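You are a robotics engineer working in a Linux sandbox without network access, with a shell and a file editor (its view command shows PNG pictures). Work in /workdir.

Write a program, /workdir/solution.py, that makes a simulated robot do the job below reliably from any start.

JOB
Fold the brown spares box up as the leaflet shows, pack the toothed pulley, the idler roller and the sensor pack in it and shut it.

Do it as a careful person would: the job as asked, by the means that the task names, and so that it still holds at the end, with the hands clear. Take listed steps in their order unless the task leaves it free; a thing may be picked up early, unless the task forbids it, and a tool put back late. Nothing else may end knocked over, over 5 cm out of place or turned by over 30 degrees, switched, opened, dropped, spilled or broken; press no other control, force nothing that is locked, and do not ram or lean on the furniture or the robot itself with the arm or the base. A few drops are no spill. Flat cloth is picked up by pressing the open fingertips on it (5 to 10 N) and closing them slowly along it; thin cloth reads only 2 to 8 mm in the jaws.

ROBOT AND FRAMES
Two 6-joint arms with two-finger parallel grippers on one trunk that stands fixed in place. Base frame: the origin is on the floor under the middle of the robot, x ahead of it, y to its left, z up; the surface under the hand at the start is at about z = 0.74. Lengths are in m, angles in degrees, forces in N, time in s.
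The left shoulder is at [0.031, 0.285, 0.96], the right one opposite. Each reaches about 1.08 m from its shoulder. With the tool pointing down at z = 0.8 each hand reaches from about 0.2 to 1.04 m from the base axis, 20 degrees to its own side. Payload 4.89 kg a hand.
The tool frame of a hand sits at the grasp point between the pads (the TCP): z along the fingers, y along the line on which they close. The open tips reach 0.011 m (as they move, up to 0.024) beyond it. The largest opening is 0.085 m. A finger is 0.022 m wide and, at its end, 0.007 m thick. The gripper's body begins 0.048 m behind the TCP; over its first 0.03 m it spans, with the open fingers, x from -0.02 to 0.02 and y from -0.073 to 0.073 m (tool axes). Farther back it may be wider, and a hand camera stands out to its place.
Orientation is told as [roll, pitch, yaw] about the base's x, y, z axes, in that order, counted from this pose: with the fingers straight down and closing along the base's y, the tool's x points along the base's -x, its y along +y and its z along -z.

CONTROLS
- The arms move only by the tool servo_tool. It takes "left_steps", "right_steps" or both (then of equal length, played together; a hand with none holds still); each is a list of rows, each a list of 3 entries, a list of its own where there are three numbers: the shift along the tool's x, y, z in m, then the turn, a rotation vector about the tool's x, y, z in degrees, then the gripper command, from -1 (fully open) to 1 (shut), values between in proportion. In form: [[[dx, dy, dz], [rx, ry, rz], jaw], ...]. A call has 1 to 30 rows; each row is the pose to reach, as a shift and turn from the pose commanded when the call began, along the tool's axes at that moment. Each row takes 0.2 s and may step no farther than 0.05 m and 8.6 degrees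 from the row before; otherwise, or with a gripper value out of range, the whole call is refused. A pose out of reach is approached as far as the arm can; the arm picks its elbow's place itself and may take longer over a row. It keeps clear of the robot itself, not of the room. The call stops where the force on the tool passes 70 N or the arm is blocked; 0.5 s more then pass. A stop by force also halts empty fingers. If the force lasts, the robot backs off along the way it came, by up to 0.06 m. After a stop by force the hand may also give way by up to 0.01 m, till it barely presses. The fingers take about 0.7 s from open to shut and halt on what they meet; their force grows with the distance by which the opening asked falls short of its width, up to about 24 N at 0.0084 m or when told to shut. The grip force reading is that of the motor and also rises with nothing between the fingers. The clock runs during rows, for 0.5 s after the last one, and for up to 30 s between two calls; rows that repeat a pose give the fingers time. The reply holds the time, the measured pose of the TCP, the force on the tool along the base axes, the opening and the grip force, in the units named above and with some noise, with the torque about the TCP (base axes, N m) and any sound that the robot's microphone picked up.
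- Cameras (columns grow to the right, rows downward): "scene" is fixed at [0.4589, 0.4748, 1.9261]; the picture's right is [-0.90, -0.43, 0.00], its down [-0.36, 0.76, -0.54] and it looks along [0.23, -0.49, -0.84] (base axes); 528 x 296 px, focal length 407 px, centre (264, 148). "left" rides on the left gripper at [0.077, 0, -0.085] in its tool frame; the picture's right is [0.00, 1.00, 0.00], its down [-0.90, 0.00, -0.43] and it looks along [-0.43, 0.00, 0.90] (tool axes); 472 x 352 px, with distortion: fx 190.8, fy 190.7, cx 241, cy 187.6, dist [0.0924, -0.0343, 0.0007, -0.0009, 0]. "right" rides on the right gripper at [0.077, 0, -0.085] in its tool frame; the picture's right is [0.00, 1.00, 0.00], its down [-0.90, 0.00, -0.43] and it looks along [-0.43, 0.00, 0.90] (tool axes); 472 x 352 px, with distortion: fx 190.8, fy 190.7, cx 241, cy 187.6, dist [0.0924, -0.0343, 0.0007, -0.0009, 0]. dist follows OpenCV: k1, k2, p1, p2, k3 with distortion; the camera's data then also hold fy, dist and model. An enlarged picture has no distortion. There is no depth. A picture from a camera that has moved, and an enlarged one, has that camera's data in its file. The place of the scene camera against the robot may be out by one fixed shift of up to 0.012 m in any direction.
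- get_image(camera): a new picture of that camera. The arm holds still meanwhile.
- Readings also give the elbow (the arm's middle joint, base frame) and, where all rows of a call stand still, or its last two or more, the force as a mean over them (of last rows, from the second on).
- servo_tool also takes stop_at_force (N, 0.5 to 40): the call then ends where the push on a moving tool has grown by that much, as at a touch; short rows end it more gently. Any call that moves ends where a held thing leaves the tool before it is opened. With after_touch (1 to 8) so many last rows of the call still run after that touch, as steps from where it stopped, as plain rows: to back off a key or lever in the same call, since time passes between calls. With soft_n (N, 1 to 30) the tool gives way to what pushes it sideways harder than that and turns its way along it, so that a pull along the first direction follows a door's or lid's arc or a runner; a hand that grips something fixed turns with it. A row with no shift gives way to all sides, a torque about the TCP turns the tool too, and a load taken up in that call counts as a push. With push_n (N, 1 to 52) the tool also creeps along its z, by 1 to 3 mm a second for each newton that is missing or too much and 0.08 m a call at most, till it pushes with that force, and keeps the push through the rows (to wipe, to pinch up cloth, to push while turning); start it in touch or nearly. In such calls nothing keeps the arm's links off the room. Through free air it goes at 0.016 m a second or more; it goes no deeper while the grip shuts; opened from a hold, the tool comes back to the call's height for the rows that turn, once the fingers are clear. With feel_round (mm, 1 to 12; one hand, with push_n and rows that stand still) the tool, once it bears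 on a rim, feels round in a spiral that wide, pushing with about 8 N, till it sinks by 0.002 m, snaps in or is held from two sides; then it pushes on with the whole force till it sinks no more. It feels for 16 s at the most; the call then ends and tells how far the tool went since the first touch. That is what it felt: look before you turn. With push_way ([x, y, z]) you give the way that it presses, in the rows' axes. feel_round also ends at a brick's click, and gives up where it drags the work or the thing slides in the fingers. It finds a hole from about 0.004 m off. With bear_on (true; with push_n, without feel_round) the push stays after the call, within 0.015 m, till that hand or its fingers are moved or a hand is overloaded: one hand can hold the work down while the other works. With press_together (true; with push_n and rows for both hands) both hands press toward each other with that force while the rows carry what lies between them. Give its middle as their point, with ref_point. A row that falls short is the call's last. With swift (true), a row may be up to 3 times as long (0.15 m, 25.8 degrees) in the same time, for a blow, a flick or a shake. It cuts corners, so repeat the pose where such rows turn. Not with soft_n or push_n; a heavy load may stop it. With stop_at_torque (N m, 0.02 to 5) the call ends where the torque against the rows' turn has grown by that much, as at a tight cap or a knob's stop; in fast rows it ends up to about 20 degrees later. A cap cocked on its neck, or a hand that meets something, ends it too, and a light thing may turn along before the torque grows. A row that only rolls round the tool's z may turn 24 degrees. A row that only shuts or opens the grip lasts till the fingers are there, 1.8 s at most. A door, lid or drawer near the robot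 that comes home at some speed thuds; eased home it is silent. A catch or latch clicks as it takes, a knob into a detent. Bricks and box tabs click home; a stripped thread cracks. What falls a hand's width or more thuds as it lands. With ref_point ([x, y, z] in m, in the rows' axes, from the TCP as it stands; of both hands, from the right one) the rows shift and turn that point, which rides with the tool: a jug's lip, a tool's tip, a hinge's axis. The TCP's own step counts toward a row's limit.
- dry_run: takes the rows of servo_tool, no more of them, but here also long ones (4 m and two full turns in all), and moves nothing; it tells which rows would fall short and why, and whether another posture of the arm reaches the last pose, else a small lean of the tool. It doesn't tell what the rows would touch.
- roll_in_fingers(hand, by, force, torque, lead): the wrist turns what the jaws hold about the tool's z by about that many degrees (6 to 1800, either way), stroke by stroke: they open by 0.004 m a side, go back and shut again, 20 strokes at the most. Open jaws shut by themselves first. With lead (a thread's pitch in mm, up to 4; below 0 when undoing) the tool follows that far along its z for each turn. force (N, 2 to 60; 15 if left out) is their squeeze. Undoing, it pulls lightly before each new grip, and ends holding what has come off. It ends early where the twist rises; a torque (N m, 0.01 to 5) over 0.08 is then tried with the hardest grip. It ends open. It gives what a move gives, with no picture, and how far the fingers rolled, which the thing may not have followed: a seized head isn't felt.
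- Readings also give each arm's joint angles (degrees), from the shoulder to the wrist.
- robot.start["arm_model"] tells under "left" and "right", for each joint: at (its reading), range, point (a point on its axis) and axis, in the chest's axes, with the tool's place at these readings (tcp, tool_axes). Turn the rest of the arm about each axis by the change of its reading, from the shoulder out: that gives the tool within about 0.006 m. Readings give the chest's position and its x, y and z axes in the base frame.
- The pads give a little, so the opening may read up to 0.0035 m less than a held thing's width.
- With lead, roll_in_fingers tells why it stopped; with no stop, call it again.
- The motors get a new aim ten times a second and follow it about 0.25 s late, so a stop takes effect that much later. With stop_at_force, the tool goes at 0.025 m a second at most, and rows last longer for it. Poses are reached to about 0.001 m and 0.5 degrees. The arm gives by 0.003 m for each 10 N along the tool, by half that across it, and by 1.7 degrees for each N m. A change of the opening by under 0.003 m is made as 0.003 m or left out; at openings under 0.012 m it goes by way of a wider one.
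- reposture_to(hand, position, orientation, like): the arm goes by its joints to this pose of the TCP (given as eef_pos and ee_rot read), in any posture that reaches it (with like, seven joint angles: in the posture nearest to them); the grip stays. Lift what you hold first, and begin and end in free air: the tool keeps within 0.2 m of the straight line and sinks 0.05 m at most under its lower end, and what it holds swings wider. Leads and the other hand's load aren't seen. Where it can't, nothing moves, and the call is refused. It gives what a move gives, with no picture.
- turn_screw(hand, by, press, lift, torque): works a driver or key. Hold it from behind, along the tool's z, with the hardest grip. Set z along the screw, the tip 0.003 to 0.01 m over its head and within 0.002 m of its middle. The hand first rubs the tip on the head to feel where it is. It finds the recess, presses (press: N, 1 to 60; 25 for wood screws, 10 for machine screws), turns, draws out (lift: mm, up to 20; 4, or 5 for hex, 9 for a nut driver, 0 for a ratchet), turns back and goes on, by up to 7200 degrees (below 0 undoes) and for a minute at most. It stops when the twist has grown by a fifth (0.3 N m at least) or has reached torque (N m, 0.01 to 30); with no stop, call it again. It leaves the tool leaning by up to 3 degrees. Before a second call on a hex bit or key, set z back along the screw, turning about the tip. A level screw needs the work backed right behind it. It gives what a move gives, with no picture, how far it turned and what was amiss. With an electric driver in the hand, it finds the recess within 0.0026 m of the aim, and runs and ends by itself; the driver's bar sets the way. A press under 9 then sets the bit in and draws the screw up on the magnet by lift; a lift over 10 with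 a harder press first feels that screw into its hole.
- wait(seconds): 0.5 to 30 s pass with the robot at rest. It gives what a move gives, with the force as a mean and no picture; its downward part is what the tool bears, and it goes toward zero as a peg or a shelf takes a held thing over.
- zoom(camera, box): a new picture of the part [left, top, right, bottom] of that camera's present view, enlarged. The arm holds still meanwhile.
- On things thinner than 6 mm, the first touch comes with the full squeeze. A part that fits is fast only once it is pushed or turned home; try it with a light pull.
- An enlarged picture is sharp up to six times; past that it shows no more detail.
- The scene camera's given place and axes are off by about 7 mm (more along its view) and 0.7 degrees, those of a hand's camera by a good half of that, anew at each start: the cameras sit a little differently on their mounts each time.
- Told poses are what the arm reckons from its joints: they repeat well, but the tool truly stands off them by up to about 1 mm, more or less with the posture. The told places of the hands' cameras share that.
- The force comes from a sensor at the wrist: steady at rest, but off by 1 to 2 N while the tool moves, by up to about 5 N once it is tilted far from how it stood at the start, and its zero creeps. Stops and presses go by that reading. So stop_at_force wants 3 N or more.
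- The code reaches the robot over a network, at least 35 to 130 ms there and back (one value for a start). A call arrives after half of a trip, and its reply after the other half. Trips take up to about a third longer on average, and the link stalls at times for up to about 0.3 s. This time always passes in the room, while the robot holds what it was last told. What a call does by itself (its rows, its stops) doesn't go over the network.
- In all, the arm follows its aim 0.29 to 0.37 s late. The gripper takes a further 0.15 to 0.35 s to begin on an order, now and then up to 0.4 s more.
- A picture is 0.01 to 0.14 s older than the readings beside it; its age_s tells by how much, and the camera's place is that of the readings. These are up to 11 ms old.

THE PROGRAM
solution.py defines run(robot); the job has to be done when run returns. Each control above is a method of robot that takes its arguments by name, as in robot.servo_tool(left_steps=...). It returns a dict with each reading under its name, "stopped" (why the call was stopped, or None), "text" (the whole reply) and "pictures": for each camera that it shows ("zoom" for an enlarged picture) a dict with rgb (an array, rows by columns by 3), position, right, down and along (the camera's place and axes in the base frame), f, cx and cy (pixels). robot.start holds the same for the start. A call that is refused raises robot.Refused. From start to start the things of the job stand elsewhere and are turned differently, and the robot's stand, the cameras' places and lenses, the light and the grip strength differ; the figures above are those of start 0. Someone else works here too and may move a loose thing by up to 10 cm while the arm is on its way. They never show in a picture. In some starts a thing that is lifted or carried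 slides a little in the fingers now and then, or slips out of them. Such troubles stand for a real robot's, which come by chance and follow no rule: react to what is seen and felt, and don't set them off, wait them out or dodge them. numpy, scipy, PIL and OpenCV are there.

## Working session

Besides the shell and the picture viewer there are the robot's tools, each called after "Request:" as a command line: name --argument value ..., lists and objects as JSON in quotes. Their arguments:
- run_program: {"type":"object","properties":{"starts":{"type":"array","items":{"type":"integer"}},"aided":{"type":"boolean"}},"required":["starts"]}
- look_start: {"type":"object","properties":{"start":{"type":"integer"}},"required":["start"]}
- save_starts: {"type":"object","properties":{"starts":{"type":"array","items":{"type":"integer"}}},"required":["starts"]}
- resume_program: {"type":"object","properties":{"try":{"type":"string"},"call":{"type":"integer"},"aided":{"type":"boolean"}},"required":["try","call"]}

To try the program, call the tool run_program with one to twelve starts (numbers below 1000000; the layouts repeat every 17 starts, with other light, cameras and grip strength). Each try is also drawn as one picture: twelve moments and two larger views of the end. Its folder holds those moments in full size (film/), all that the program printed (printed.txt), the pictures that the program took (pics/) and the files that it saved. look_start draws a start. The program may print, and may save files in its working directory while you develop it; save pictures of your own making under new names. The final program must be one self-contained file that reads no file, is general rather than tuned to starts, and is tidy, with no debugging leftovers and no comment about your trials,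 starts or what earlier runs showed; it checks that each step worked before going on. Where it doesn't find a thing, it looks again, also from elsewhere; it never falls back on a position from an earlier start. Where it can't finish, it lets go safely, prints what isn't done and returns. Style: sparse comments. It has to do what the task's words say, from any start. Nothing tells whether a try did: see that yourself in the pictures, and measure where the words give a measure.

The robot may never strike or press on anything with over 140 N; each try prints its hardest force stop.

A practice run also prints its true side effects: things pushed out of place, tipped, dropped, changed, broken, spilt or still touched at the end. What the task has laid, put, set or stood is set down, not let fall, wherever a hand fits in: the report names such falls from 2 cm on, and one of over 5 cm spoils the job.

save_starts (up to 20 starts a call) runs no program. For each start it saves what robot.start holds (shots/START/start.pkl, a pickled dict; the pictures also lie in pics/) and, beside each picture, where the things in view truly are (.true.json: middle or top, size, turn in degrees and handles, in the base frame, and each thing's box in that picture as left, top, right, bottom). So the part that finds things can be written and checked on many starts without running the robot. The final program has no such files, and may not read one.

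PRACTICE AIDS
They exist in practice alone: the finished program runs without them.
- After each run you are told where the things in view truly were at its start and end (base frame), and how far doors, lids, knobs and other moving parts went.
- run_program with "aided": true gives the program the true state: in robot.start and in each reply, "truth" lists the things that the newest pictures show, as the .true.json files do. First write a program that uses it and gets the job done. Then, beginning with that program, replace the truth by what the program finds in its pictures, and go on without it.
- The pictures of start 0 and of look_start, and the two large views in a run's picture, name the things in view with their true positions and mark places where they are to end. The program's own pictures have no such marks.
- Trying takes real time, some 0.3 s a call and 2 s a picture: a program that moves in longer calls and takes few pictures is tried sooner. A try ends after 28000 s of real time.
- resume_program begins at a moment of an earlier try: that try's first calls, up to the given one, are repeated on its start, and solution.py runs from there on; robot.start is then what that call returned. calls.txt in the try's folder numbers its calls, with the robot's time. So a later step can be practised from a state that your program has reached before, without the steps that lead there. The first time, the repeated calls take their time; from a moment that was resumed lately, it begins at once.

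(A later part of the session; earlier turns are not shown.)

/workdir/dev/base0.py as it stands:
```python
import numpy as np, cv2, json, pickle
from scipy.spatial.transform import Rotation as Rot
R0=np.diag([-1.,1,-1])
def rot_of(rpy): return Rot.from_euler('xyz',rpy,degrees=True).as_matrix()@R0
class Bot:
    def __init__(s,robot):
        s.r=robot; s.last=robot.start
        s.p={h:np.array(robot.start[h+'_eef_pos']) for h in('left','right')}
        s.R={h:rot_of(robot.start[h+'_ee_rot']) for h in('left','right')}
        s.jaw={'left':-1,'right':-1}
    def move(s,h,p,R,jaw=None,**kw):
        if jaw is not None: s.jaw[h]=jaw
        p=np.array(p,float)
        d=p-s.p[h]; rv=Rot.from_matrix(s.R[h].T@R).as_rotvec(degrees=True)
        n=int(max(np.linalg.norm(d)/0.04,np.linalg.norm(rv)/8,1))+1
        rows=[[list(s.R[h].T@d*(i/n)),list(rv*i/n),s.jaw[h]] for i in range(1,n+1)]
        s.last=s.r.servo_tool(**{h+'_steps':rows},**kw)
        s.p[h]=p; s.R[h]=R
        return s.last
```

View /workdir/pics/m.png

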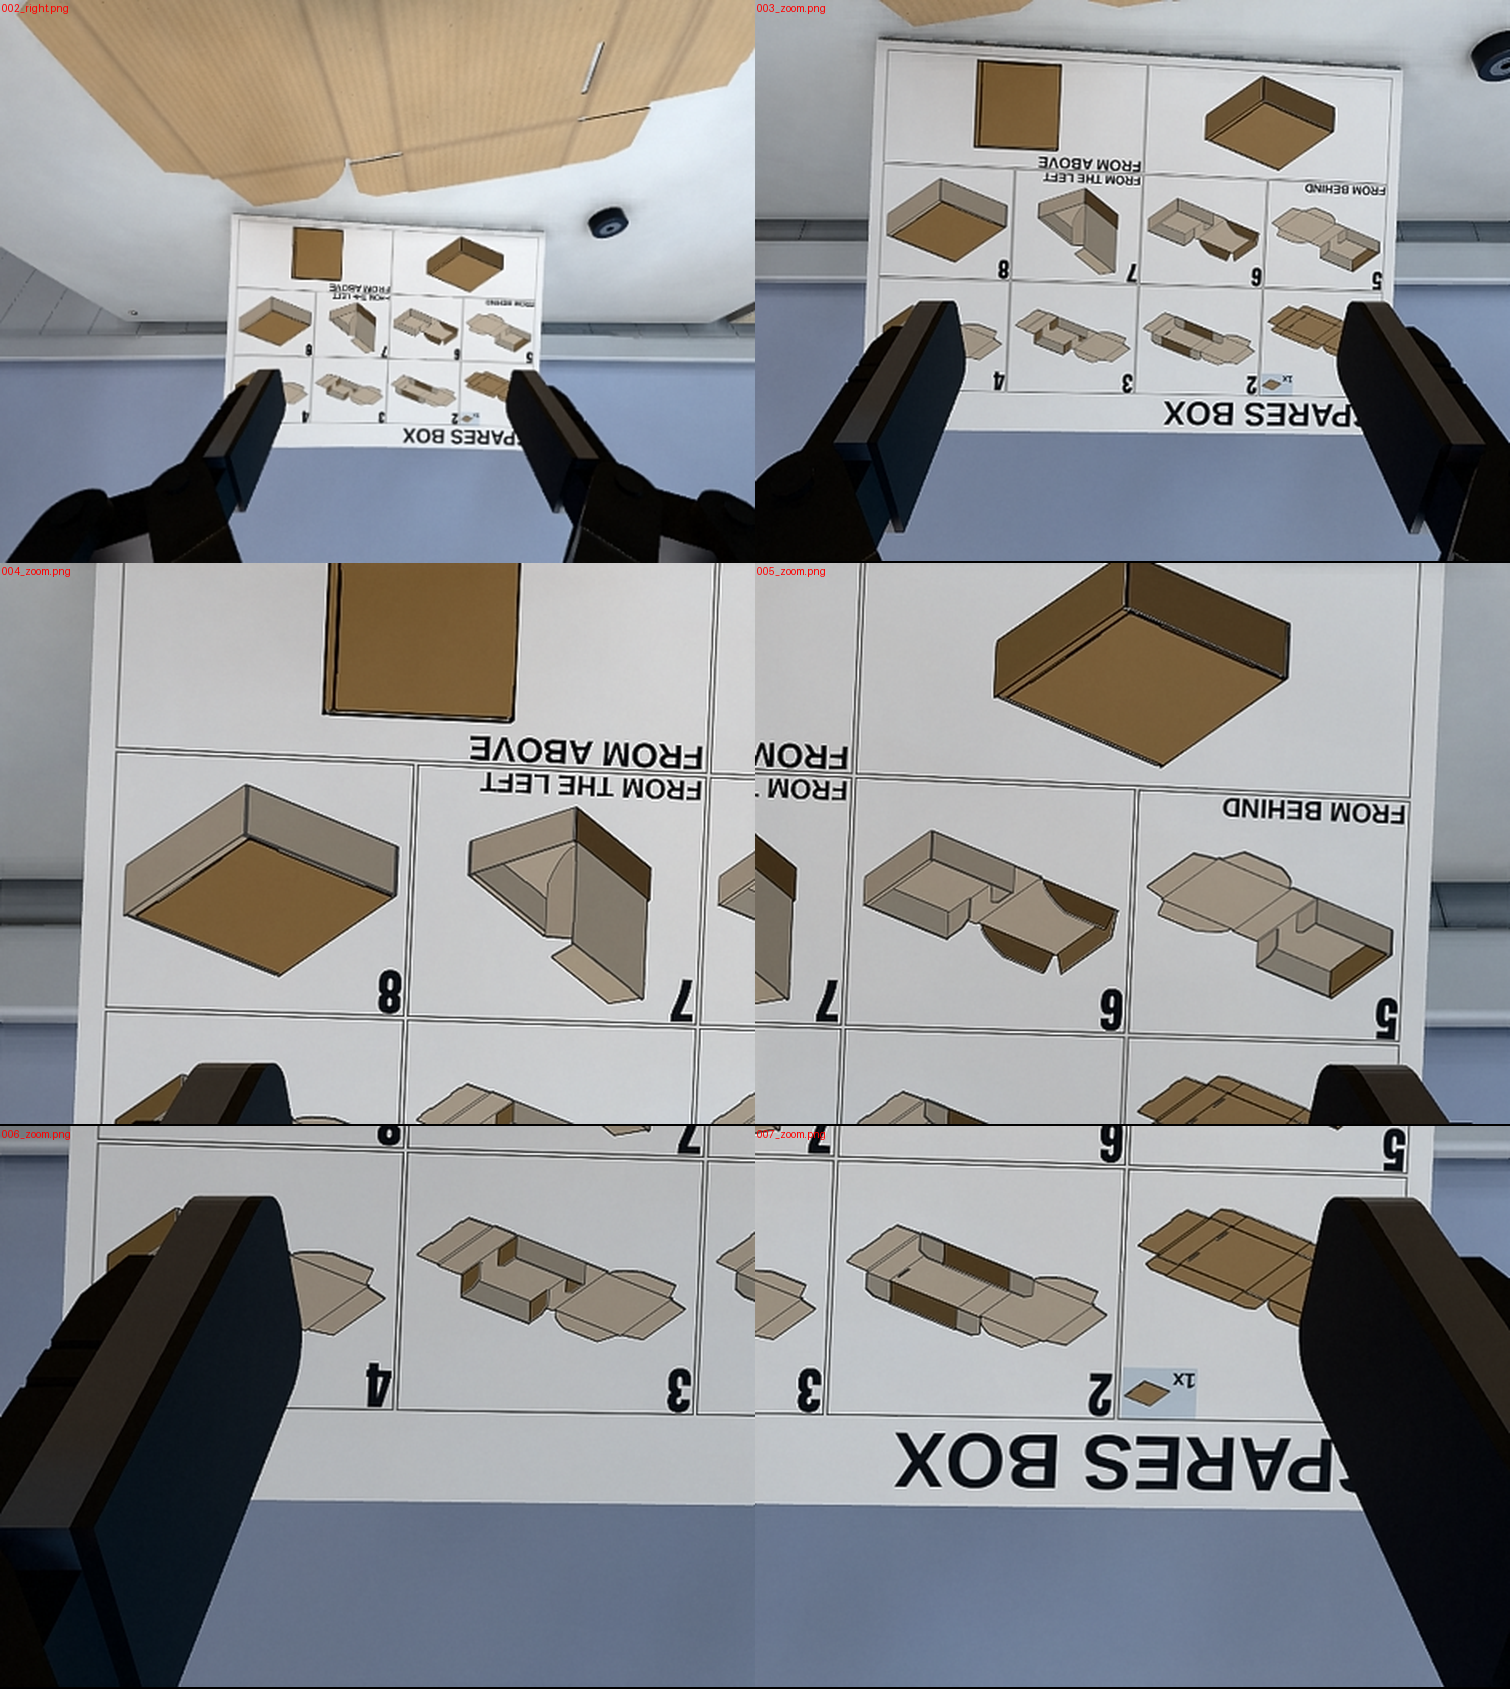

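View /workdir/runs/002_start3/film.png

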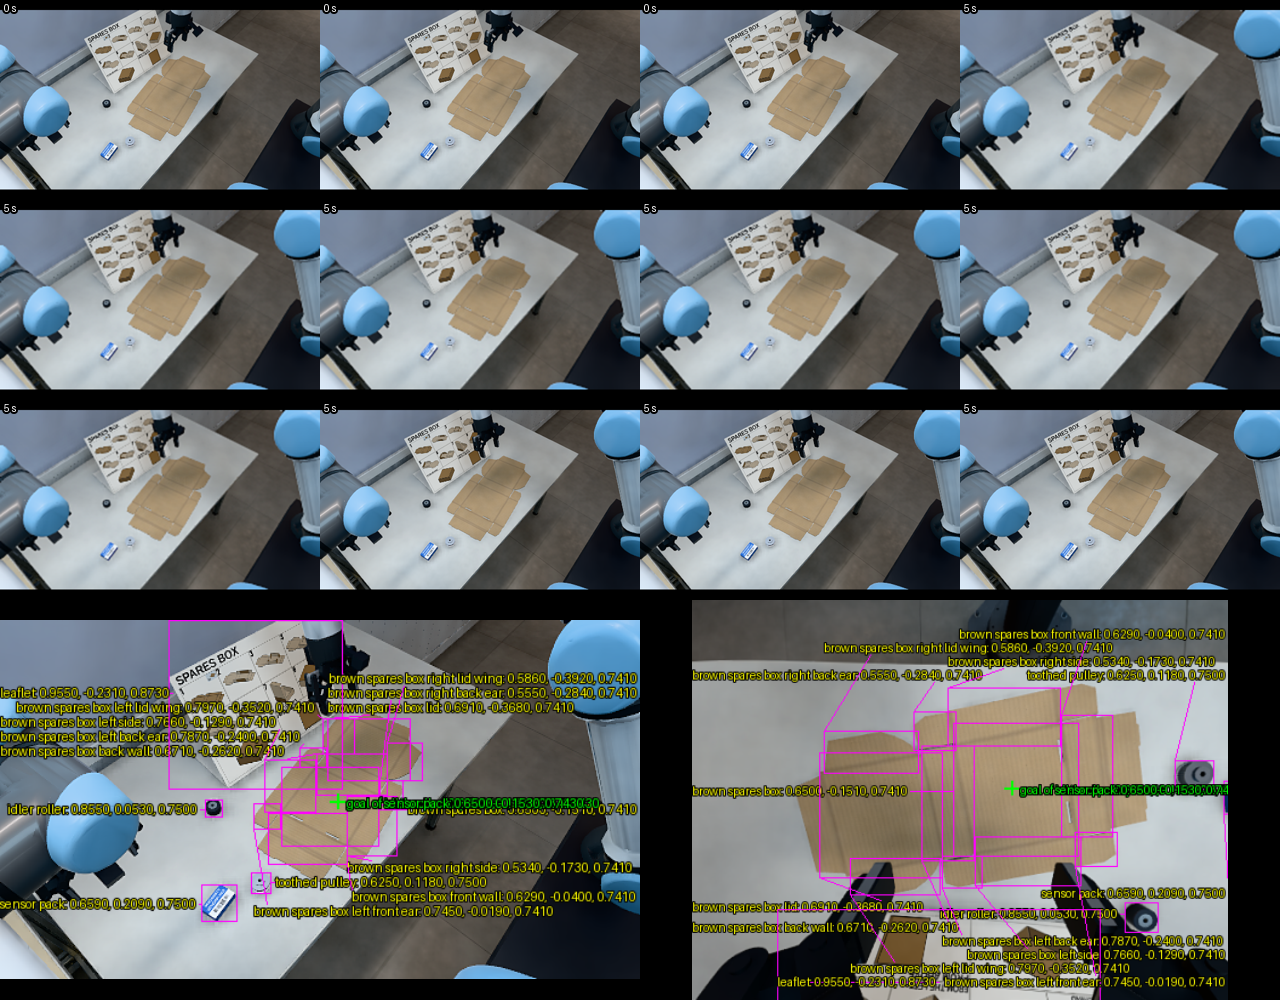

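```bash
cd /workdir; cat dev/base0.py > solution.py; cat >> solution.py <<'E'
def run(robot):
    b=Bot(robot)
    r=b.move('right',[0.70,-0.23,1.06],rot_of([0,-32,0]))
    r=b.move('right',[0.76,-0.225,1.04],rot_of([0,-38,0]))
    r=robot.get_image(camera='right')
    cam=r['pictures']['right']
    for yy in (60,120,180):
      for xx in (110,175,240,305):
        r=robot.zoom(camera='right',box=[xx,yy,xx+90,yy+67])
    T={}
    r=b.move('right',[0.70,-0.20,1.0],rot_of([0,25,11]))
    r=robot.get_image(camera='right')
    for t in r['truth']: T[t['name']]=t
    for yy in (70,130,190):
      for xx in (60,140,220,300,380):
        r=robot.zoom(camera='right',box=[xx,yy,xx+90,yy+67])
        for t in r['truth']: T[t['name']]=t
    for t in T.values(): print(t)
E
```

```text
(no output)
```

Request:
run_program --starts '[3]' --aided true

```text
start 3: the program ran to its end; ended at 10 s after 32 calls; force stops 0; side effects: none; picture: runs/003_start3/film.png
truly, at the start (base frame, m): brown spares box middle [0.65, -0.151, 0.741], turned -169.0 degrees; toothed pulley middle [0.625, 0.118, 0.75], turned -167.0 degrees; brown spares box inside top [0.65, -0.153, 0.743], turned -169.0 degrees; idler roller middle [0.855, 0.053, 0.75], turned 4.0 degrees; sensor pack middle [0.659, 0.209, 0.75], turned -80.0 degrees; brown spares box back wall middle [0.671, -0.262, 0.741], turned to -0.0 degrees (shut 90.0, open 0.0); brown spares box right back ear middle [0.555, -0.284, 0.741], turned to 0.0 degrees (shut 90.0, open 0.0); brown spares box left back ear middle [0.787, -0.24, 0.741], turned to 0.0 degrees (shut 90.0, open 0.0); brown spares box right side middle [0.534, -0.173, 0.741], turned to 0.0 degrees (shut 90.0, open 0.0); brown spares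 box left side middle [0.766, -0.129, 0.741], turned to 0.0 degrees (shut 90.0, open 0.0); brown spares box lid middle [0.691, -0.368, 0.741], turned to 0.0 degrees (shut 90.0, open 0.0); brown spares box right lid wing middle [0.586, -0.392, 0.741], turned to 0.0 degrees (shut 90.0, open 0.0); brown spares box front wall middle [0.629, -0.04, 0.741], turned to -0.0 degrees (shut 90.0, open 0.0); brown spares box left lid wing middle [0.797, -0.352, 0.741], turned to 0.0 degrees (shut 90.0, open 0.0); leaflet middle [0.955, -0.231, 0.873], turned -95.0 degrees; brown spares box wall top middle [0.623, -0.01, 0.741], turned to -0.0 degrees (shut 90.0, open 0.0)
truly, at the end (base frame, m): brown spares box middle [0.65, -0.151, 0.741], turned -169.0 degrees; toothed pulley middle [0.625, 0.118, 0.75], turned -167.0 degrees; brown spares box inside top [0.65, -0.153, 0.743], turned -169.0 degrees; idler roller middle [0.855, 0.053, 0.75], turned 4.0 degrees; sensor pack middle [0.659, 0.209, 0.75], turned -80.0 degrees; brown spares box back wall middle [0.671, -0.262, 0.741], turned to -0.0 degrees (shut 90.0, open 0.0); brown spares box left back ear middle [0.787, -0.24, 0.741], turned to 0.0 degrees (shut 90.0, open 0.0); brown spares box left side middle [0.766, -0.129, 0.741], turned to 0.0 degrees (shut 90.0, open 0.0); leaflet middle [0.955, -0.231, 0.873], turned -95.0 degrees; brown spares box right back ear middle [0.555, -0.284, 0.741], turned to 0.0 degrees (shut 90.0, open 0.0); brown spares box right side middle [0.534, -0.173, 0.741], turned to 0.0 degrees (shut 90.0, open 0.0); brown spares box lid middle [0.691, -0.368, 0.741], turned to 0.0 degrees (shut 90.0, open 0.0); brown spares box front wall middle [0.629, -0.04, 0.741], turned to -0.0 degrees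 (shut 90.0, open 0.0); brown spares box left lid wing middle [0.797, -0.352, 0.741], turned to 0.0 degrees (shut 90.0, open 0.0); brown spares box left front ear middle [0.745, -0.019, 0.741], turned to -0.0 degrees (shut 90.0, open 0.0); brown spares box wall top middle [0.623, -0.01, 0.741], turned to -0.0 degrees (shut 90.0, open 0.0)
truly, parts that move: brown spares box back wall turns from 90 (shut) to 0 (open) degrees: -0 at the start, -0 to -0 on the way, -0 at the end; brown spares box right back ear turns from 90 (shut) to 0 (open) degrees: 0 at the start, 0 to 0 on the way, 0 at the end; brown spares box left back ear turns from 90 (shut) to 0 (open) degrees: 0 at the start, 0 to 0 on the way, 0 at the end; brown spares box right side turns from 90 (shut) to 0 (open) degrees: 0 at the start, 0 to 0 on the way, 0 at the end; brown spares box left side turns from 90 (shut) to 0 (open) degrees: 0 at the start, 0 to 0 on the way, 0 at the end; brown spares box lid turns from 90 (shut) to 0 (open) degrees: 0 at the start, 0 to 0 on the way, 0 at the end; brown spares box right lid wing turns from 90 (shut) to 0 (open) degrees: 0 at the start, 0 to 0 on the way, 0 at the end; brown spares box front wall turns from 90 (shut) to 0 (open) degrees: -0 at the start, -0 to -0 on the way, -0 at the end
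156, 0.136], 'yaw': -169.0}
{'name': 'idler roller', 'centre': [0.855, 0.053, 0.75], 'size': [0.038, 0.038, 0.02], 'yaw': 4.0, 'tilt': 0, 'foot_top_z': [0.74, 0.76]}
{'name': 'sensor pack', 'centre': [0.659, 0.209, 0.75], 'size': [0.066, 0.04, 0.02], 'yaw': -80.0, 'tilt': 0, 'foot_top_z': [0.74, 0.76]}
{'name': 'brown spares box back wall', 'centre': [0.671, -0.262, 0.741], 'moves': 'turns', 'axis': [-0.98, -0.19, 0.0], 'pivot': [0.666, -0.236, 0.741], 'now': -0.0, 'shut_open': [90.0, 0.0]}
{'name': 'brown spares box left back ear', 'centre': [0.787, -0.24, 0.741], 'handles': [[0.78, -0.264, 0.741]], 'moves': 'turns', 'axis': [-0.98, -0.19, 0.0], 'pivot': [0.782, -0.211, 0.741], 'now': 0.0, 'shut_open': [90.0, 0.0]}
{'name': 'brown spares box left side', 'centre': [0.766, -0.129, 0.741], 'moves': 'turns', 'axis': [0.19, -0.98, 0.0], 'pivot': [0.74, -0.134, 0.741], 'now': 0.0, 'shut_open': [90.0, 0.0]}
{'name': 'leaflet', 'centre': [0.955, -0.231, 0.873], 'size': [0.42, 0.193, 0.265], 'yaw': -95.0, 'tilt': 0, 'foot_top_z': [0.74, 1.005]}
{'name': 'brown spares box right back ear', 'centre': [0.555, -0.284, 0.741], 'handles': [[0.563, -0.305, 0.741]], 'moves': 'turns', 'axis': [-0.98, -0.19, 0.0], 'pivot': [0.549, -0.255, 0.741], 'now': 0.0, 'shut_open': [90.0, 0.0]}
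{'name': 'brown spares box right side', 'centre': [0.534, -0.173, 0.741], 'moves': 'turns', 'axis': [-0.19, 0.98, 0.0], 'pivot': [0.56, -0.168, 0.741], 'now': 0.0, 'shut_open': [90.0, 0.0]}
{'name': 'brown spares box lid', 'centre': [0.691, -0.368, 0.741], 'moves': 'turns', 'axis': [-0.98, -0.19, 0.0], 'pivot': [0.676, -0.288, 0.741], 'now': 0.0, 'shut_open': [90.0, 0.0]}
{'name': 'brown spares box front wall', 'centre': [0.629, -0.04, 0.741], 'moves': 'turns', 'axis': [0.98, 0.19, 0.0], 'pivot': [0.634, -0.066, 0.741], 'now': -0.0, 'shut_open': [90.0, 0.0]}
{'name': 'brown spares box left lid wing', 'centre': [0.797, -0.352, 0.741], 'handles': [[0.816, -0.361, 0.741]], 'moves': 'turns', 'axis': [0.19, -0.98, 0.0], 'pivot': [0.776, -0.352, 0.741], 'now': 0.0, 'shut_open': [90.0, 0.0]}
{'name': 'brown spares box left front ear', 'centre': [0.745, -0.019, 0.741], 'handles': [[0.73, 0.002, 0.741]], 'moves': 'turns', 'axis': [0.98, 0.19, 0.0], 'pivot': [0.751, -0.047, 0.741], 'now': -0.0, 'shut_open': [90.0, 0.0]}
{'name': 'brown spares box wall top', 'centre': [0.623, -0.01, 0.741], 'moves': 'turns', 'axis': [0.98, 0.19, 0.0], 'pivot': [0.624, -0.014, 0.741], 'now': -0.0, 'shut_open': [90.0, 0.0]}
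```

```bash
cd /workdir; cat > dev/vis.py <<'E'
import json, numpy as np, cv2, glob
from PIL import Image
def load(f):
    c=json.load(open(f[:-4]+'.json')); c={k:(np.array(v) if isinstance(v,list) else v) for k,v in c.items()}
    c['rgb']=np.array(Image.open(f).convert('RGB')); return c
def proj(c,P):
    d=np.asarray(P,float)-c['position']
    z=d@c['along']; x=d@c['right']/z; y=d@c['down']/z
    if 'dist' in c and c['dist'] is not None:
        k1,k2,p1,p2,k3=c['dist']; r2=x*x+y*y; g=1+k1*r2+k2*r2*r2+k3*r2**3
        x,y=x*g+2*p1*x*y+p2*(r2+2*x*x), y*g+p1*(r2+2*y*y)+2*p2*x*y
    return np.stack([c['cx']+c['f']*x,c['cy']+c.get('fy',c['f'])*y],-1)
def rect(c,o,ex,ey,W,H,s):
    u,v=np.meshgrid(np.arange(W),np.arange(H))
    P=o+u[...,None]*s*ex+v[...,None]*s*ey
    q=(proj(c,P)-0.5).astype(np.float32)
    im=cv2.remap(c['rgb'],q[...,0],q[...,1],cv2.INTER_CUBIC)
    h,w=c['rgb'].shape[:2]
    m=(q[...,0]>1)&(q[...,0]<w-2)&(q[...,1]>1)&(q[...,1]<h-2)
    return im,m
E
python3 - <<'E'
import sys; sys.path.insert(0,'dev')
from vis import *
fs=sorted(glob.glob('runs/003_start3/pics/*zoom.png'))
print(len(fs))
a=np.radians(-169); ex=np.array([np.cos(a),np.sin(a),0]); ey=np.array([-np.sin(a),np.cos(a),0])
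# image x along -ey (front to right).. 
s=0.0003
o=np.array([0.65,-0.151,0.743])-0.19*(-ey)*1-0.16*ex*0
W,H=int(0.56/s),int(0.32/s)
o=np.array([0.65,-0.151,0.743])-0.2*ey-0.16*(-ex)*-1
out=np.zeros((H,W,3),np.uint8)
for f in fs[12:]:
    im,m=rect(load(f),o,ey,-ex,W,H,s); out[m]=im[m]
Image.fromarray(out).save('pics/blank.png')
# leaflet
c=load(fs[5])
a=np.radians(-95); lx=np.array([np.cos(a),np.sin(a),0]); ly=np.array([-np.sin(a),np.cos(a),0])
up=ly*np.sin(np.radians(28))+np.array([0,0,1])*np.cos(np.radians(28))
s=0.00028; W,H=int(0.46/s),int(0.34/s)
o=np.array([0.955,-0.231,0.873])-ly*0.02-0.23*lx+0.17*up
out=np.zeros((H,W,3),np.uint8)
for f in fs[:12]:
    im,m=rect(load(f),o,lx,-up,W,H,s); out[m]=im[m]
Image.fromarray(out).save('pics/leaf.png')
E
```

```text
27
```

View /workdir/pics/blank.png

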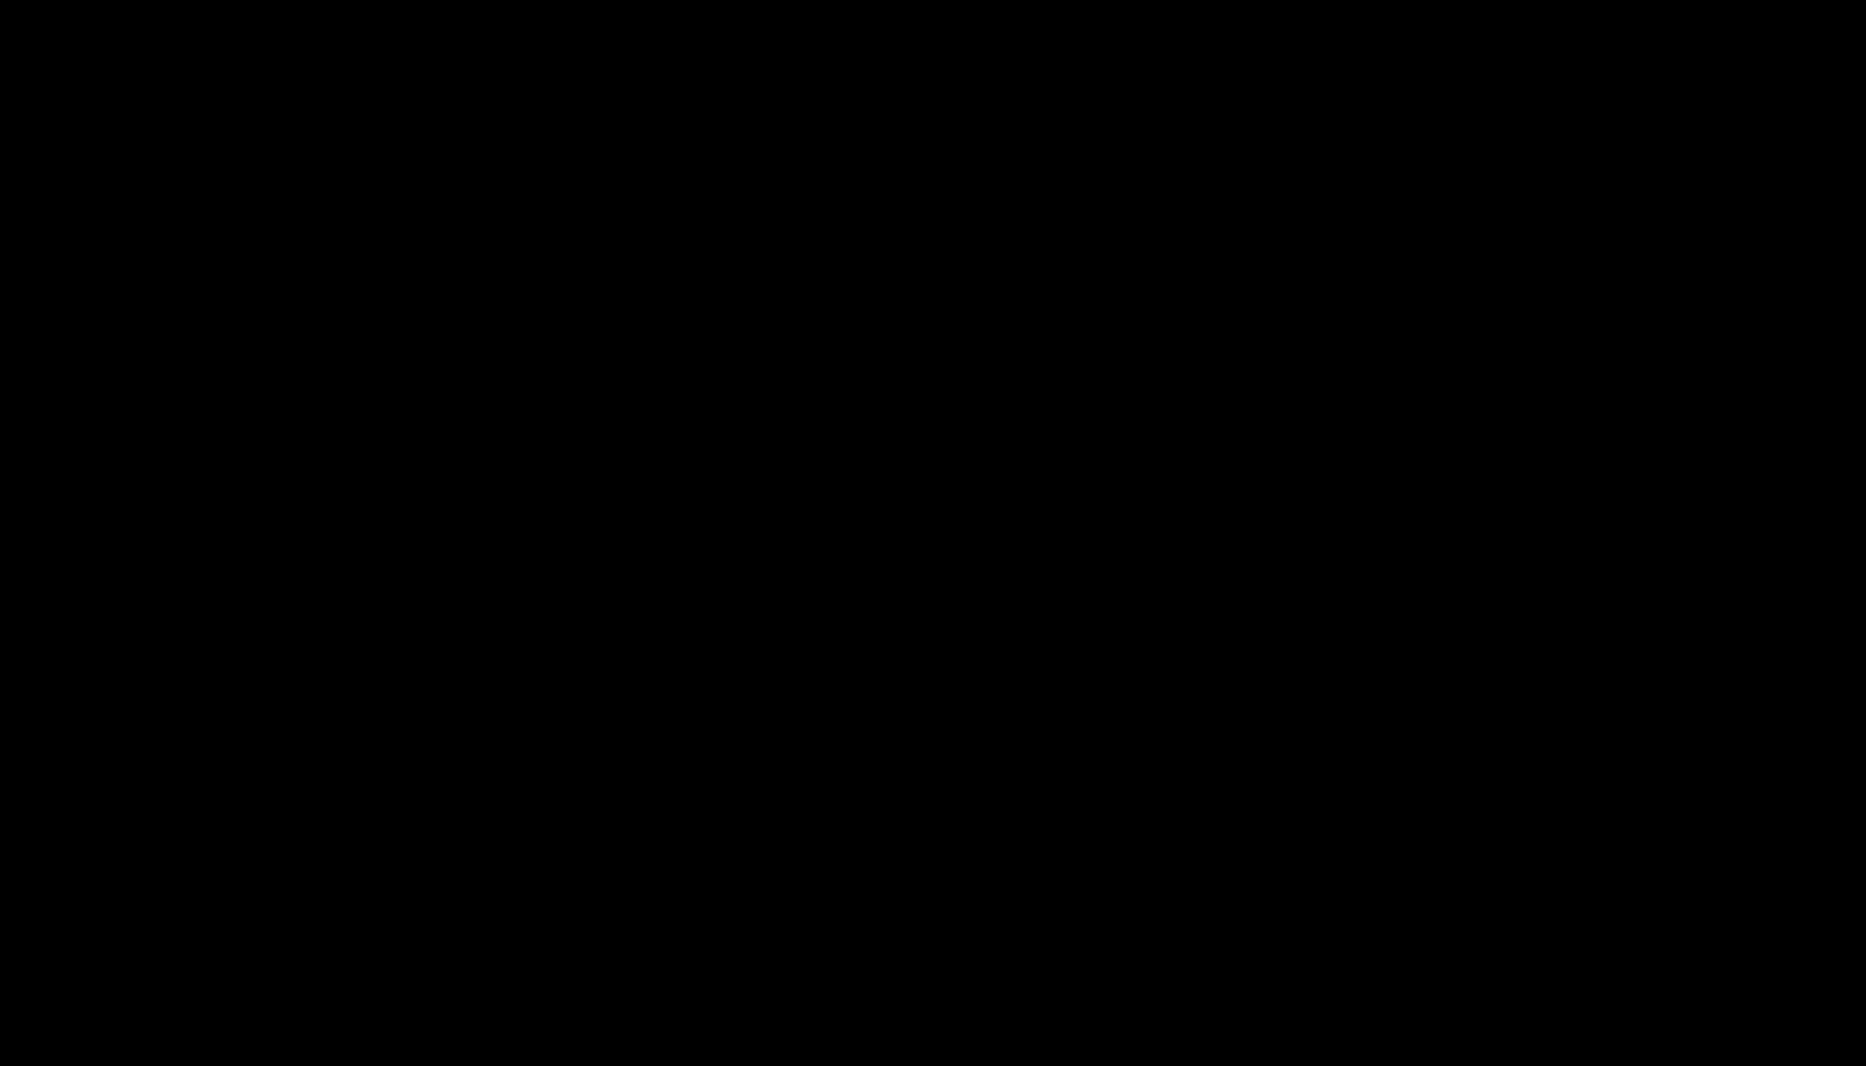

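View /workdir/pics/leaf.png

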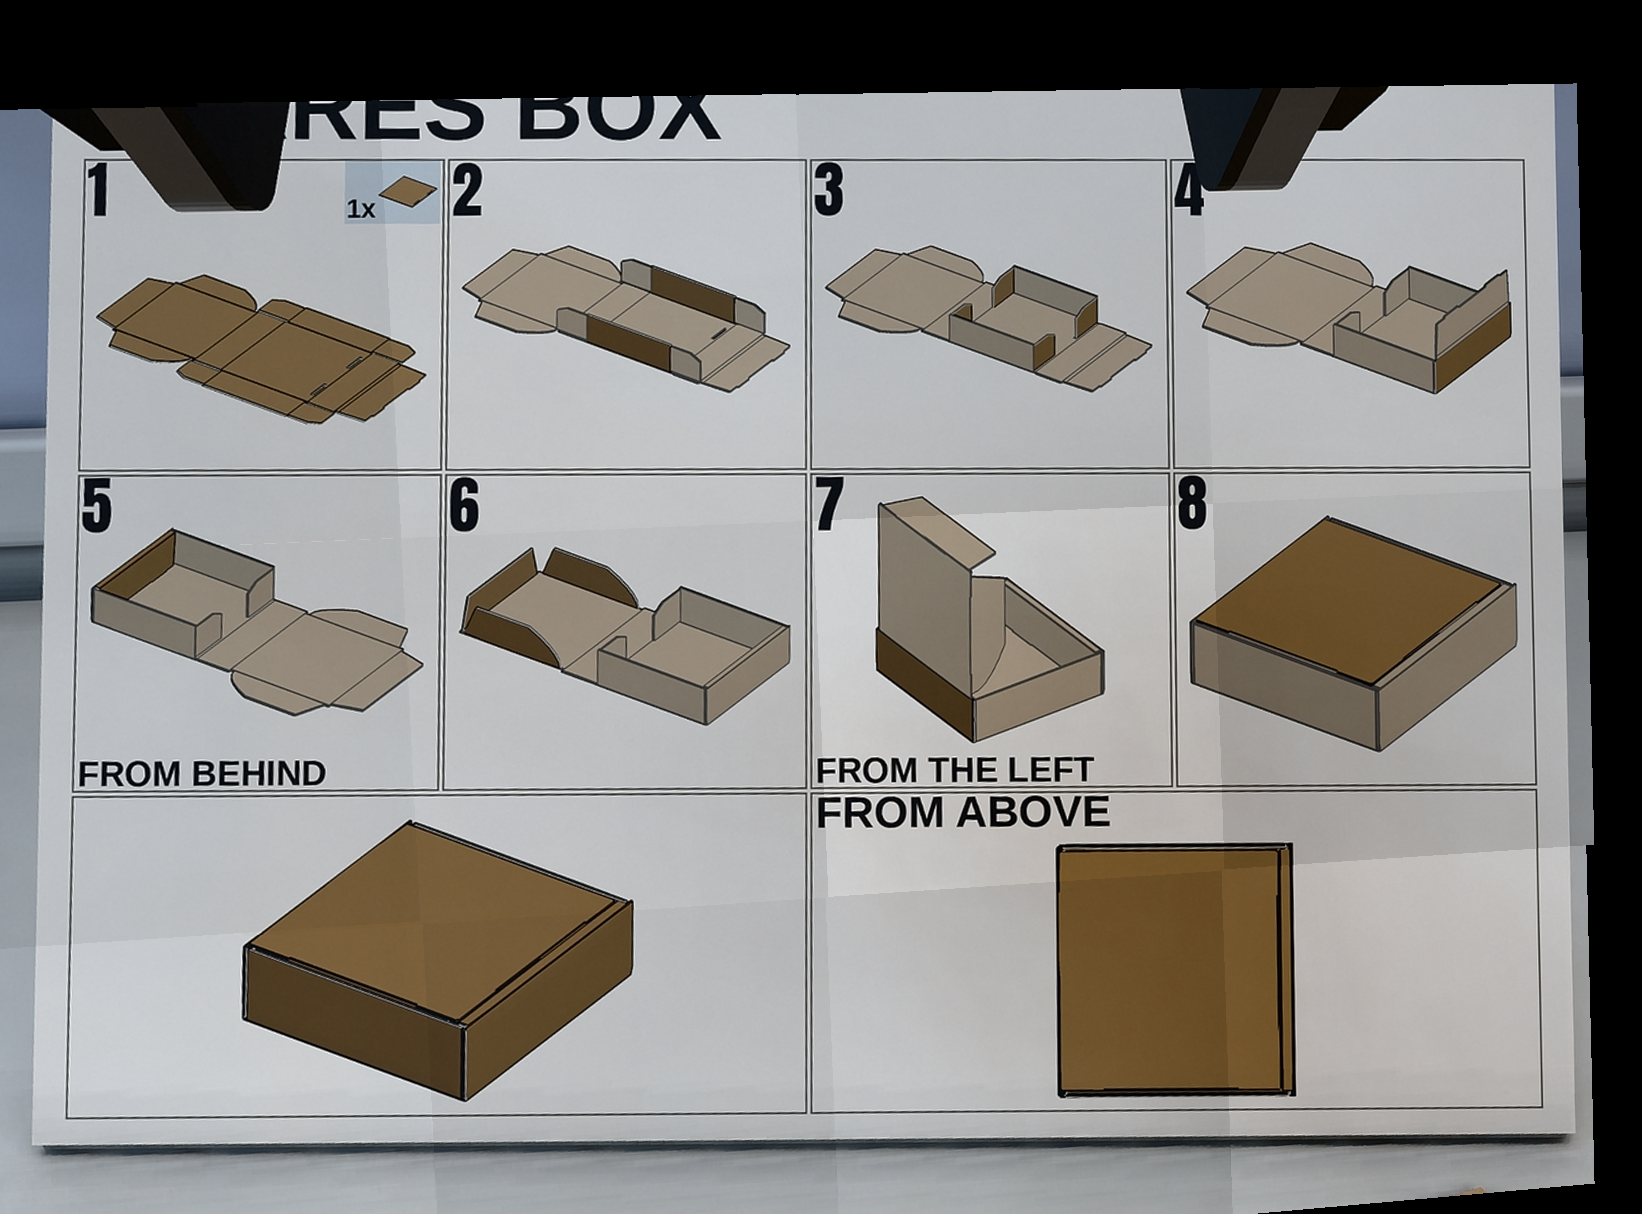

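```bash
cd /workdir; python3 - <<'E'
import sys; sys.path.insert(0,'dev')
from vis import *
fs=sorted(glob.glob('runs/003_start3/pics/*zoom.png'))
a=np.radians(-169+180); X=np.array([np.cos(a),np.sin(a),0]); Y=np.array([-np.sin(a),np.cos(a),0])
s=0.0003
W,H=int(0.57/s),int(0.32/s)
o=np.array([0.65,-0.151,0.7428])+0.21*Y+0.16*X
out=np.zeros((H,W,3),np.uint8)
for f in fs[12:]:
    im,m=rect(load(f),o,-Y,-X,W,H,s); out[m]=im[m]
for k in range(-36,22,2):
    u=int((0.21-k/100)/s); cv2.line(out,(u,0),(u,12),(255,0,0)); cv2.putText(out,str(k),(u-10,26),0,0.4,(255,0,0))
for k in range(-16,17,2):
    v=int((0.16-k/100)/s); cv2.line(out,(0,v),(12,v),(255,0,0)); cv2.putText(out,str(k),(14,v+4),0,0.4,(255,0,0))
Image.fromarray(out).save('pics/blank.png')
E
cat runs/003_start3/printed.txt
```

```text
{'name': 'brown spares box', 'centre': [0.65, -0.151, 0.741], 'size': [0.183, 0.173, 0.003], 'yaw': -169.0, 'tilt': 0, 'foot_top_z': [0.74, 0.743]}
{'name': 'toothed pulley', 'centre': [0.625, 0.118, 0.75], 'size': [0.042, 0.042, 0.021], 'yaw': -167.0, 'tilt': 0, 'foot_top_z': [0.74, 0.761]}
{'name': 'brown spares box inside', 'top': [0.65, -0.153, 0.743], 'size': [0.156, 0.136], 'yaw': -169.0}
{'name': 'idler roller', 'centre': [0.855, 0.053, 0.75], 'size': [0.038, 0.038, 0.02], 'yaw': 4.0, 'tilt': 0, 'foot_top_z': [0.74, 0.76]}
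{'name': 'sensor pack', 'centre': [0.659, 0.209, 0.75], 'size': [0.066, 0.04, 0.02], 'yaw': -80.0, 'tilt': 0, 'foot_top_z': [0.74, 0.76]}
{'name': 'brown spares box back wall', 'centre': [0.671, -0.262, 0.741], 'moves': 'turns', 'axis': [-0.98, -0.19, 0.0], 'pivot': [0.666, -0.236, 0.741], 'now': -0.0, 'shut_open': [90.0, 0.0]}
{'name': 'brown spares box left back ear', 'centre': [0.787, -0.24, 0.741], 'handles': [[0.78, -0.264, 0.741]], 'moves': 'turns', 'axis': [-0.98, -0.19, 0.0], 'pivot': [0.782, -0.211, 0.741], 'now': 0.0, 'shut_open': [90.0, 0.0]}
{'name': 'brown spares box left side', 'centre': [0.766, -0.129, 0.741], 'moves': 'turns', 'axis': [0.19, -0.98, 0.0], 'pivot': [0.74, -0.134, 0.741], 'now': 0.0, 'shut_open': [90.0, 0.0]}
{'name': 'leaflet', 'centre': [0.955, -0.231, 0.873], 'size': [0.42, 0.193, 0.265], 'yaw': -95.0, 'tilt': 0, 'foot_top_z': [0.74, 1.005]}
{'name': 'brown spares box right back ear', 'centre': [0.555, -0.284, 0.741], 'handles': [[0.563, -0.305, 0.741]], 'moves': 'turns', 'axis': [-0.98, -0.19, 0.0], 'pivot': [0.549, -0.255, 0.741], 'now': 0.0, 'shut_open': [90.0, 0.0]}
{'name': 'brown spares box right side', 'centre': [0.534, -0.173, 0.741], 'moves': 'turns', 'axis': [-0.19, 0.98, 0.0], 'pivot': [0.56, -0.168, 0.741], 'now': 0.0, 'shut_open': [90.0, 0.0]}
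{'name': 'brown spares box lid', 'centre': [0.691, -0.368, 0.741], 'moves': 'turns', 'axis': [-0.98, -0.19, 0.0], 'pivot': [0.676, -0.288, 0.741], 'now': 0.0, 'shut_open': [90.0, 0.0]}
{'name': 'brown spares box front wall', 'centre': [0.629, -0.04, 0.741], 'moves': 'turns', 'axis': [0.98, 0.19, 0.0], 'pivot': [0.634, -0.066, 0.741], 'now': -0.0, 'shut_open': [90.0, 0.0]}
{'name': 'brown spares box left lid wing', 'centre': [0.797, -0.352, 0.741], 'handles': [[0.816, -0.361, 0.741]], 'moves': 'turns', 'axis': [0.19, -0.98, 0.0], 'pivot': [0.776, -0.352, 0.741], 'now': 0.0, 'shut_open': [90.0, 0.0]}
{'name': 'brown spares box left front ear', 'centre': [0.745, -0.019, 0.741], 'handles': [[0.73, 0.002, 0.741]], 'moves': 'turns', 'axis': [0.98, 0.19, 0.0], 'pivot': [0.751, -0.047, 0.741], 'now': -0.0, 'shut_open': [90.0, 0.0]}
{'name': 'brown spares box wall top', 'centre': [0.623, -0.01, 0.741], 'moves': 'turns', 'axis': [0.98, 0.19, 0.0], 'pivot': [0.624, -0.014, 0.741], 'now': -0.0, 'shut_open': [90.0, 0.0]}
```

View /workdir/pics/blank.png

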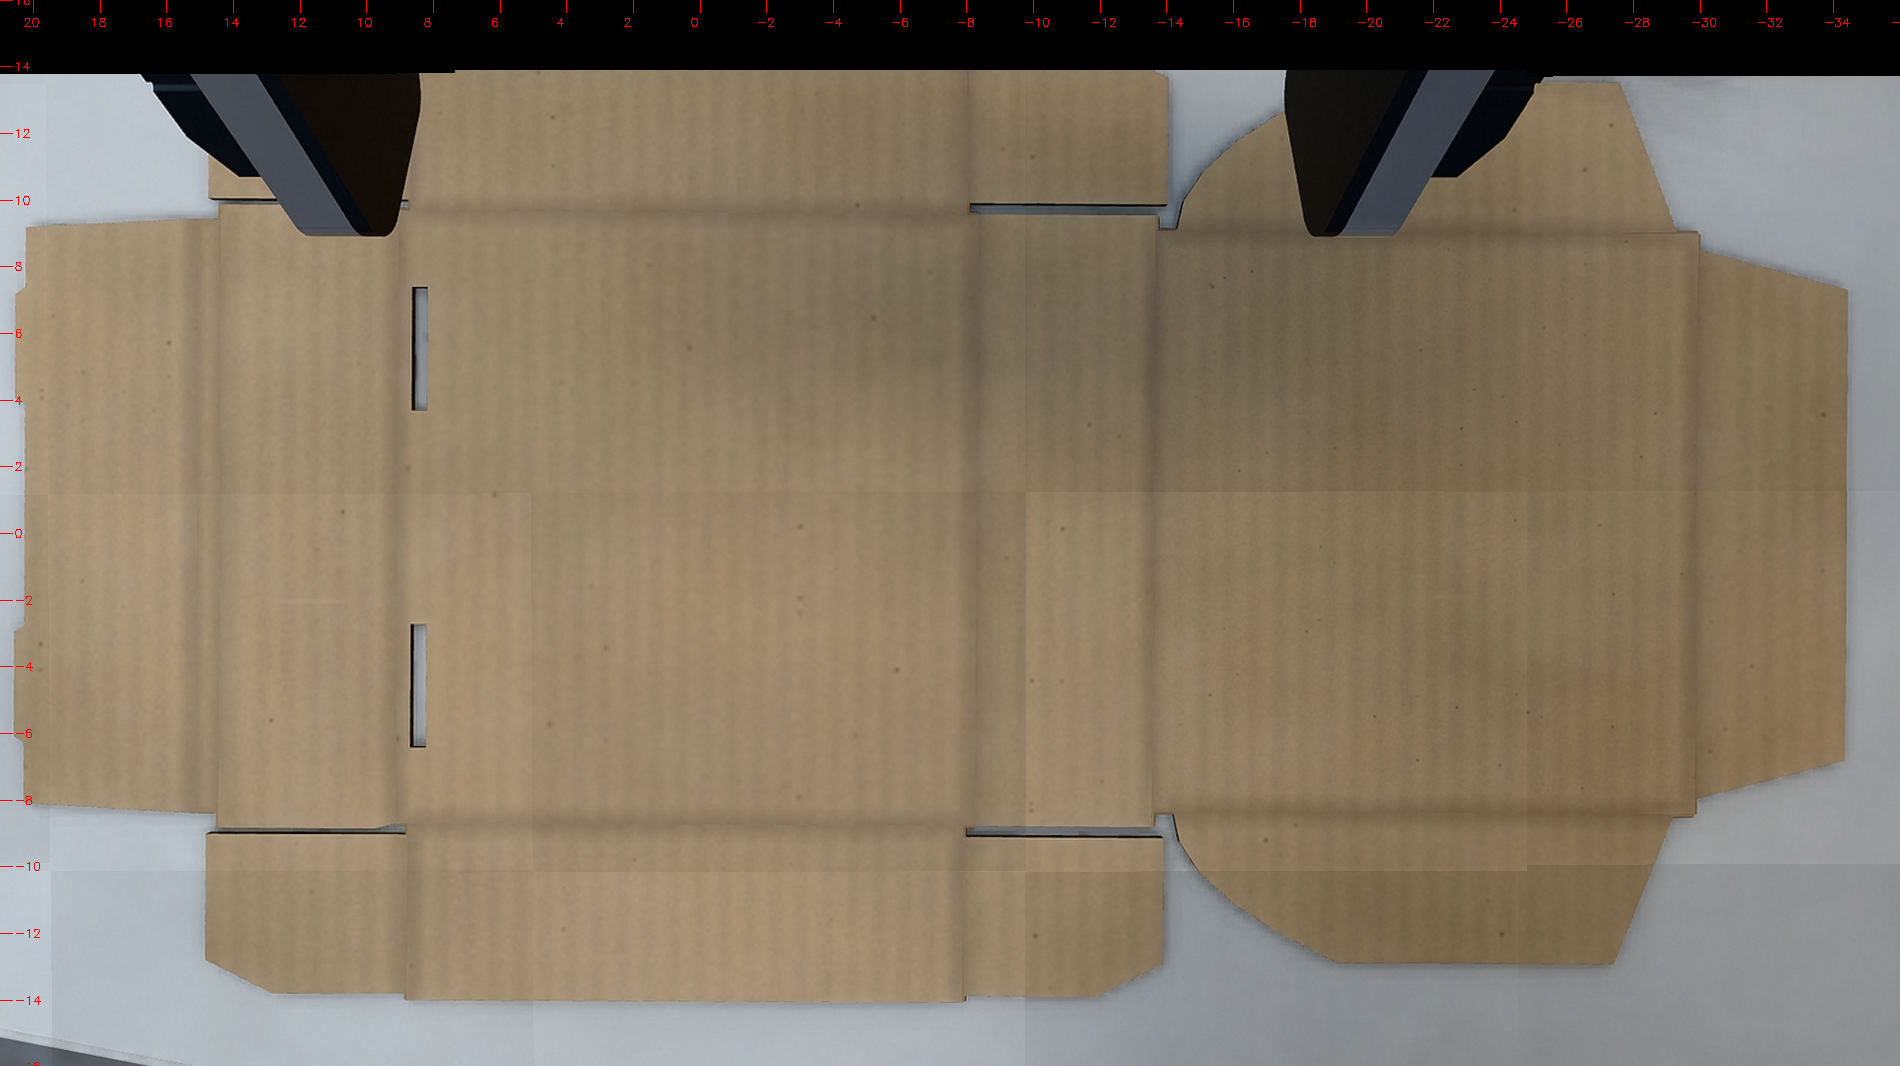

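```bash
cd /workdir
cat > dev/base1.py <<'E'
import numpy as np, cv2, json, pickle
from scipy.spatial.transform import Rotation as Rot
HANDS=('left','right')
DOWN=np.diag([-1.,1,-1])
def rot_of(rpy): return Rot.from_euler('xyz',rpy,degrees=True).as_matrix()@DOWN
def rotv(v): return Rot.from_rotvec(np.asarray(v,float),degrees=True).as_matrix()
def vec(R): return Rot.from_matrix(R).as_rotvec(degrees=True)
def rz(a): return rotv([0,0,a])
np.set_printoptions(precision=1,suppress=True,linewidth=200)
SHORT={'left side':'LS','right side':'RS','left front ear':'LF','right front ear':'RF','left back ear':'LB','right back ear':'RB','front wall':'FW','wall top':'WT','inner wall':'IW','back wall':'BW','lid':'LID','left lid wing':'LW','right lid wing':'RW','lid flap':'FL'}
def reach(jaw):
    return float(np.interp(jaw,[-1,-0.5,0,0.5,1],[0.011,0.0175,0.0215,0.0237,0.024]))
class Bot:
    def __init__(s,robot):
        s.r=robot; s.last=robot.start; s.T={}; s.n=0
        s.p={};s.R={};s.jaw={}
        for h in HANDS:
            s.sync(h); s.jaw[h]=float(np.clip(1-2*s.last[h+'_opening']/0.085,-1,1))
        s.take(robot.start)
    def take(s,r):
        s.last=r; s.fresh=set()
        for t in r.get('truth',[]):
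            n=t['name'].replace('brown spares box','').strip() or 'box'
            n=SHORT.get(n,n); s.T[n]=t; s.fresh.add(n)
        return r
    def call(s,name,**kw):
        s.n+=1
        return s.take(getattr(s.r,name)(**kw))
    def sync(s,h):
        s.p[h]=np.array(s.last[h+'_eef_pos']); s.R[h]=rot_of(s.last[h+'_ee_rot'])
    def force(s,h): return np.array(s.last[h+'_contact_force'])
    def line(s,a,b,step=0.04,turn=8):
        (p,R,j),(q,Q,k)=a,b
        rv=vec(R.T@Q); n=int(np.ceil(max(np.linalg.norm(q-p)/step,np.linalg.norm(rv)/turn,1e-6)))
        return [(p+(q-p)*i/n,R@rotv(rv*i/n),j+(k-j)*i/n) for i in range(1,n+1)]
    def now(s,h): return (s.p[h],s.R[h],s.jaw[h])
    def path(s,h,way,step=0.04,turn=8):
        out=[];a=s.now(h)
        for b in way:
            out+=s.line(a,b,step,turn); a=b
        return out
    def play(s,paths,**kw):
        n=max(map(len,paths.values()))
        paths={h:P+[P[-1]]*(n-len(P)) for h,P in paths.items()}
        for i in range(0,n,30):
            rows={h+'_steps':[[(s.R[h].T@(p-s.p[h])).tolist(),vec(s.R[h].T@R).tolist(),float(j)] for p,R,j in P[i:i+30]] for h,P in paths.items()}
            r=s.call('servo_tool',**rows,**kw)
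            for h,P in paths.items():
                s.p[h],s.R[h],s.jaw[h]=P[i:i+30][-1]
                if r['stopped'] or 'push_n' in kw: s.sync(h)
                elif np.linalg.norm(s.p[h]-r[h+'_eef_pos'])>0.008:
                    print('SHORT',h,(s.p[h]-r[h+'_eef_pos'])*1000,r['text'][:200].split('time_s')[0]); s.sync(h)
            if r['stopped']: break
        return r
    def go(s,h,*way,step=0.04,turn=8,**kw):
        return s.play({h:s.path(h,way,step,turn)},**kw)
    def frame(s):
        t=s.T['box']; s.o=np.array([t['centre'][0],t['centre'][1],0.74]); s.B=rz(t['yaw']+180)
    def pose(s,tip,yaw=0,lean=(0,0),jaw=1,off=(0,0)):
        """tip: box mm; yaw: tool turn; lean: the hand's top leans toward (X,Y) by degrees"""
        R=s.B@rotv([-lean[1],lean[0],0])@rz(yaw)@DOWN
        return (s.o+s.B@(np.array(tip,float)/1000)-R@np.array([off[0]/1000,off[1]/1000,reach(jaw)]),R,jaw)
    def tip(s,h):
        R=rot_of(s.last[h+'_ee_rot'])
        return s.B.T@(np.array(s.last[h+'_eef_pos'])+R[:,2]*reach(s.jaw[h])-s.o)*1000
    def show(s,tag,*names):
        a=' '.join(f"{n}={s.T[n]['now']:.0f}{'' if n in s.fresh else '?'}" for n in (names or s.T) if n in s.T and 'now' in s.T[n])
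        t=s.T['box']; d=s.B.T@(np.array(t['centre'])-s.o)*1000
        print(f"#{s.n} {s.last['time_s']:.0f}s {tag}: L{s.tip('left')} F{s.B.T@s.force('left')} R{s.tip('right')} F{s.B.T@s.force('right')} | {a} | box{d} {t['yaw']} t{t['tilt']}", s.last.get('stopped') or '')
E
cat dev/base1.py > solution.py; cat >> solution.py <<'E'
def run(robot):
    b=Bot(robot)
    b.go('right',(np.array([0.62,-0.12,0.92]),rot_of([0,0,0]),1))
    b.go('left',(np.array([0.52,0.22,1.12]),rot_of([-70,0,0]),-1))
    for yaw,jaw in ((0,1),(90,1),(90,0),(90,-1)):
        b.go('right',(np.array([0.62,-0.12,0.92]),rot_of([0,0,yaw]),jaw))
        b.go('right',b.now('right'))
        r=b.call('wait',seconds=1)
        print(r['right_eef_pos'],r['right_ee_rot'],r['right_opening'],r['right_joint angles'],r["right joints allow a turn about the tool's z of"])
        b.call('get_image',camera='left')
        b.call('zoom',camera='left',box=[130,40,370,220])
        b.call('zoom',camera='left',box=[160,90,280,180])
E
cat > dev/pr.sh <<'E'
#!/bin/bash
d=$(ls -d /workdir/runs/* | tail -1); echo $d; cat $d/printed.txt
E
chmod +x dev/pr.sh
```

```text
(no output)
```

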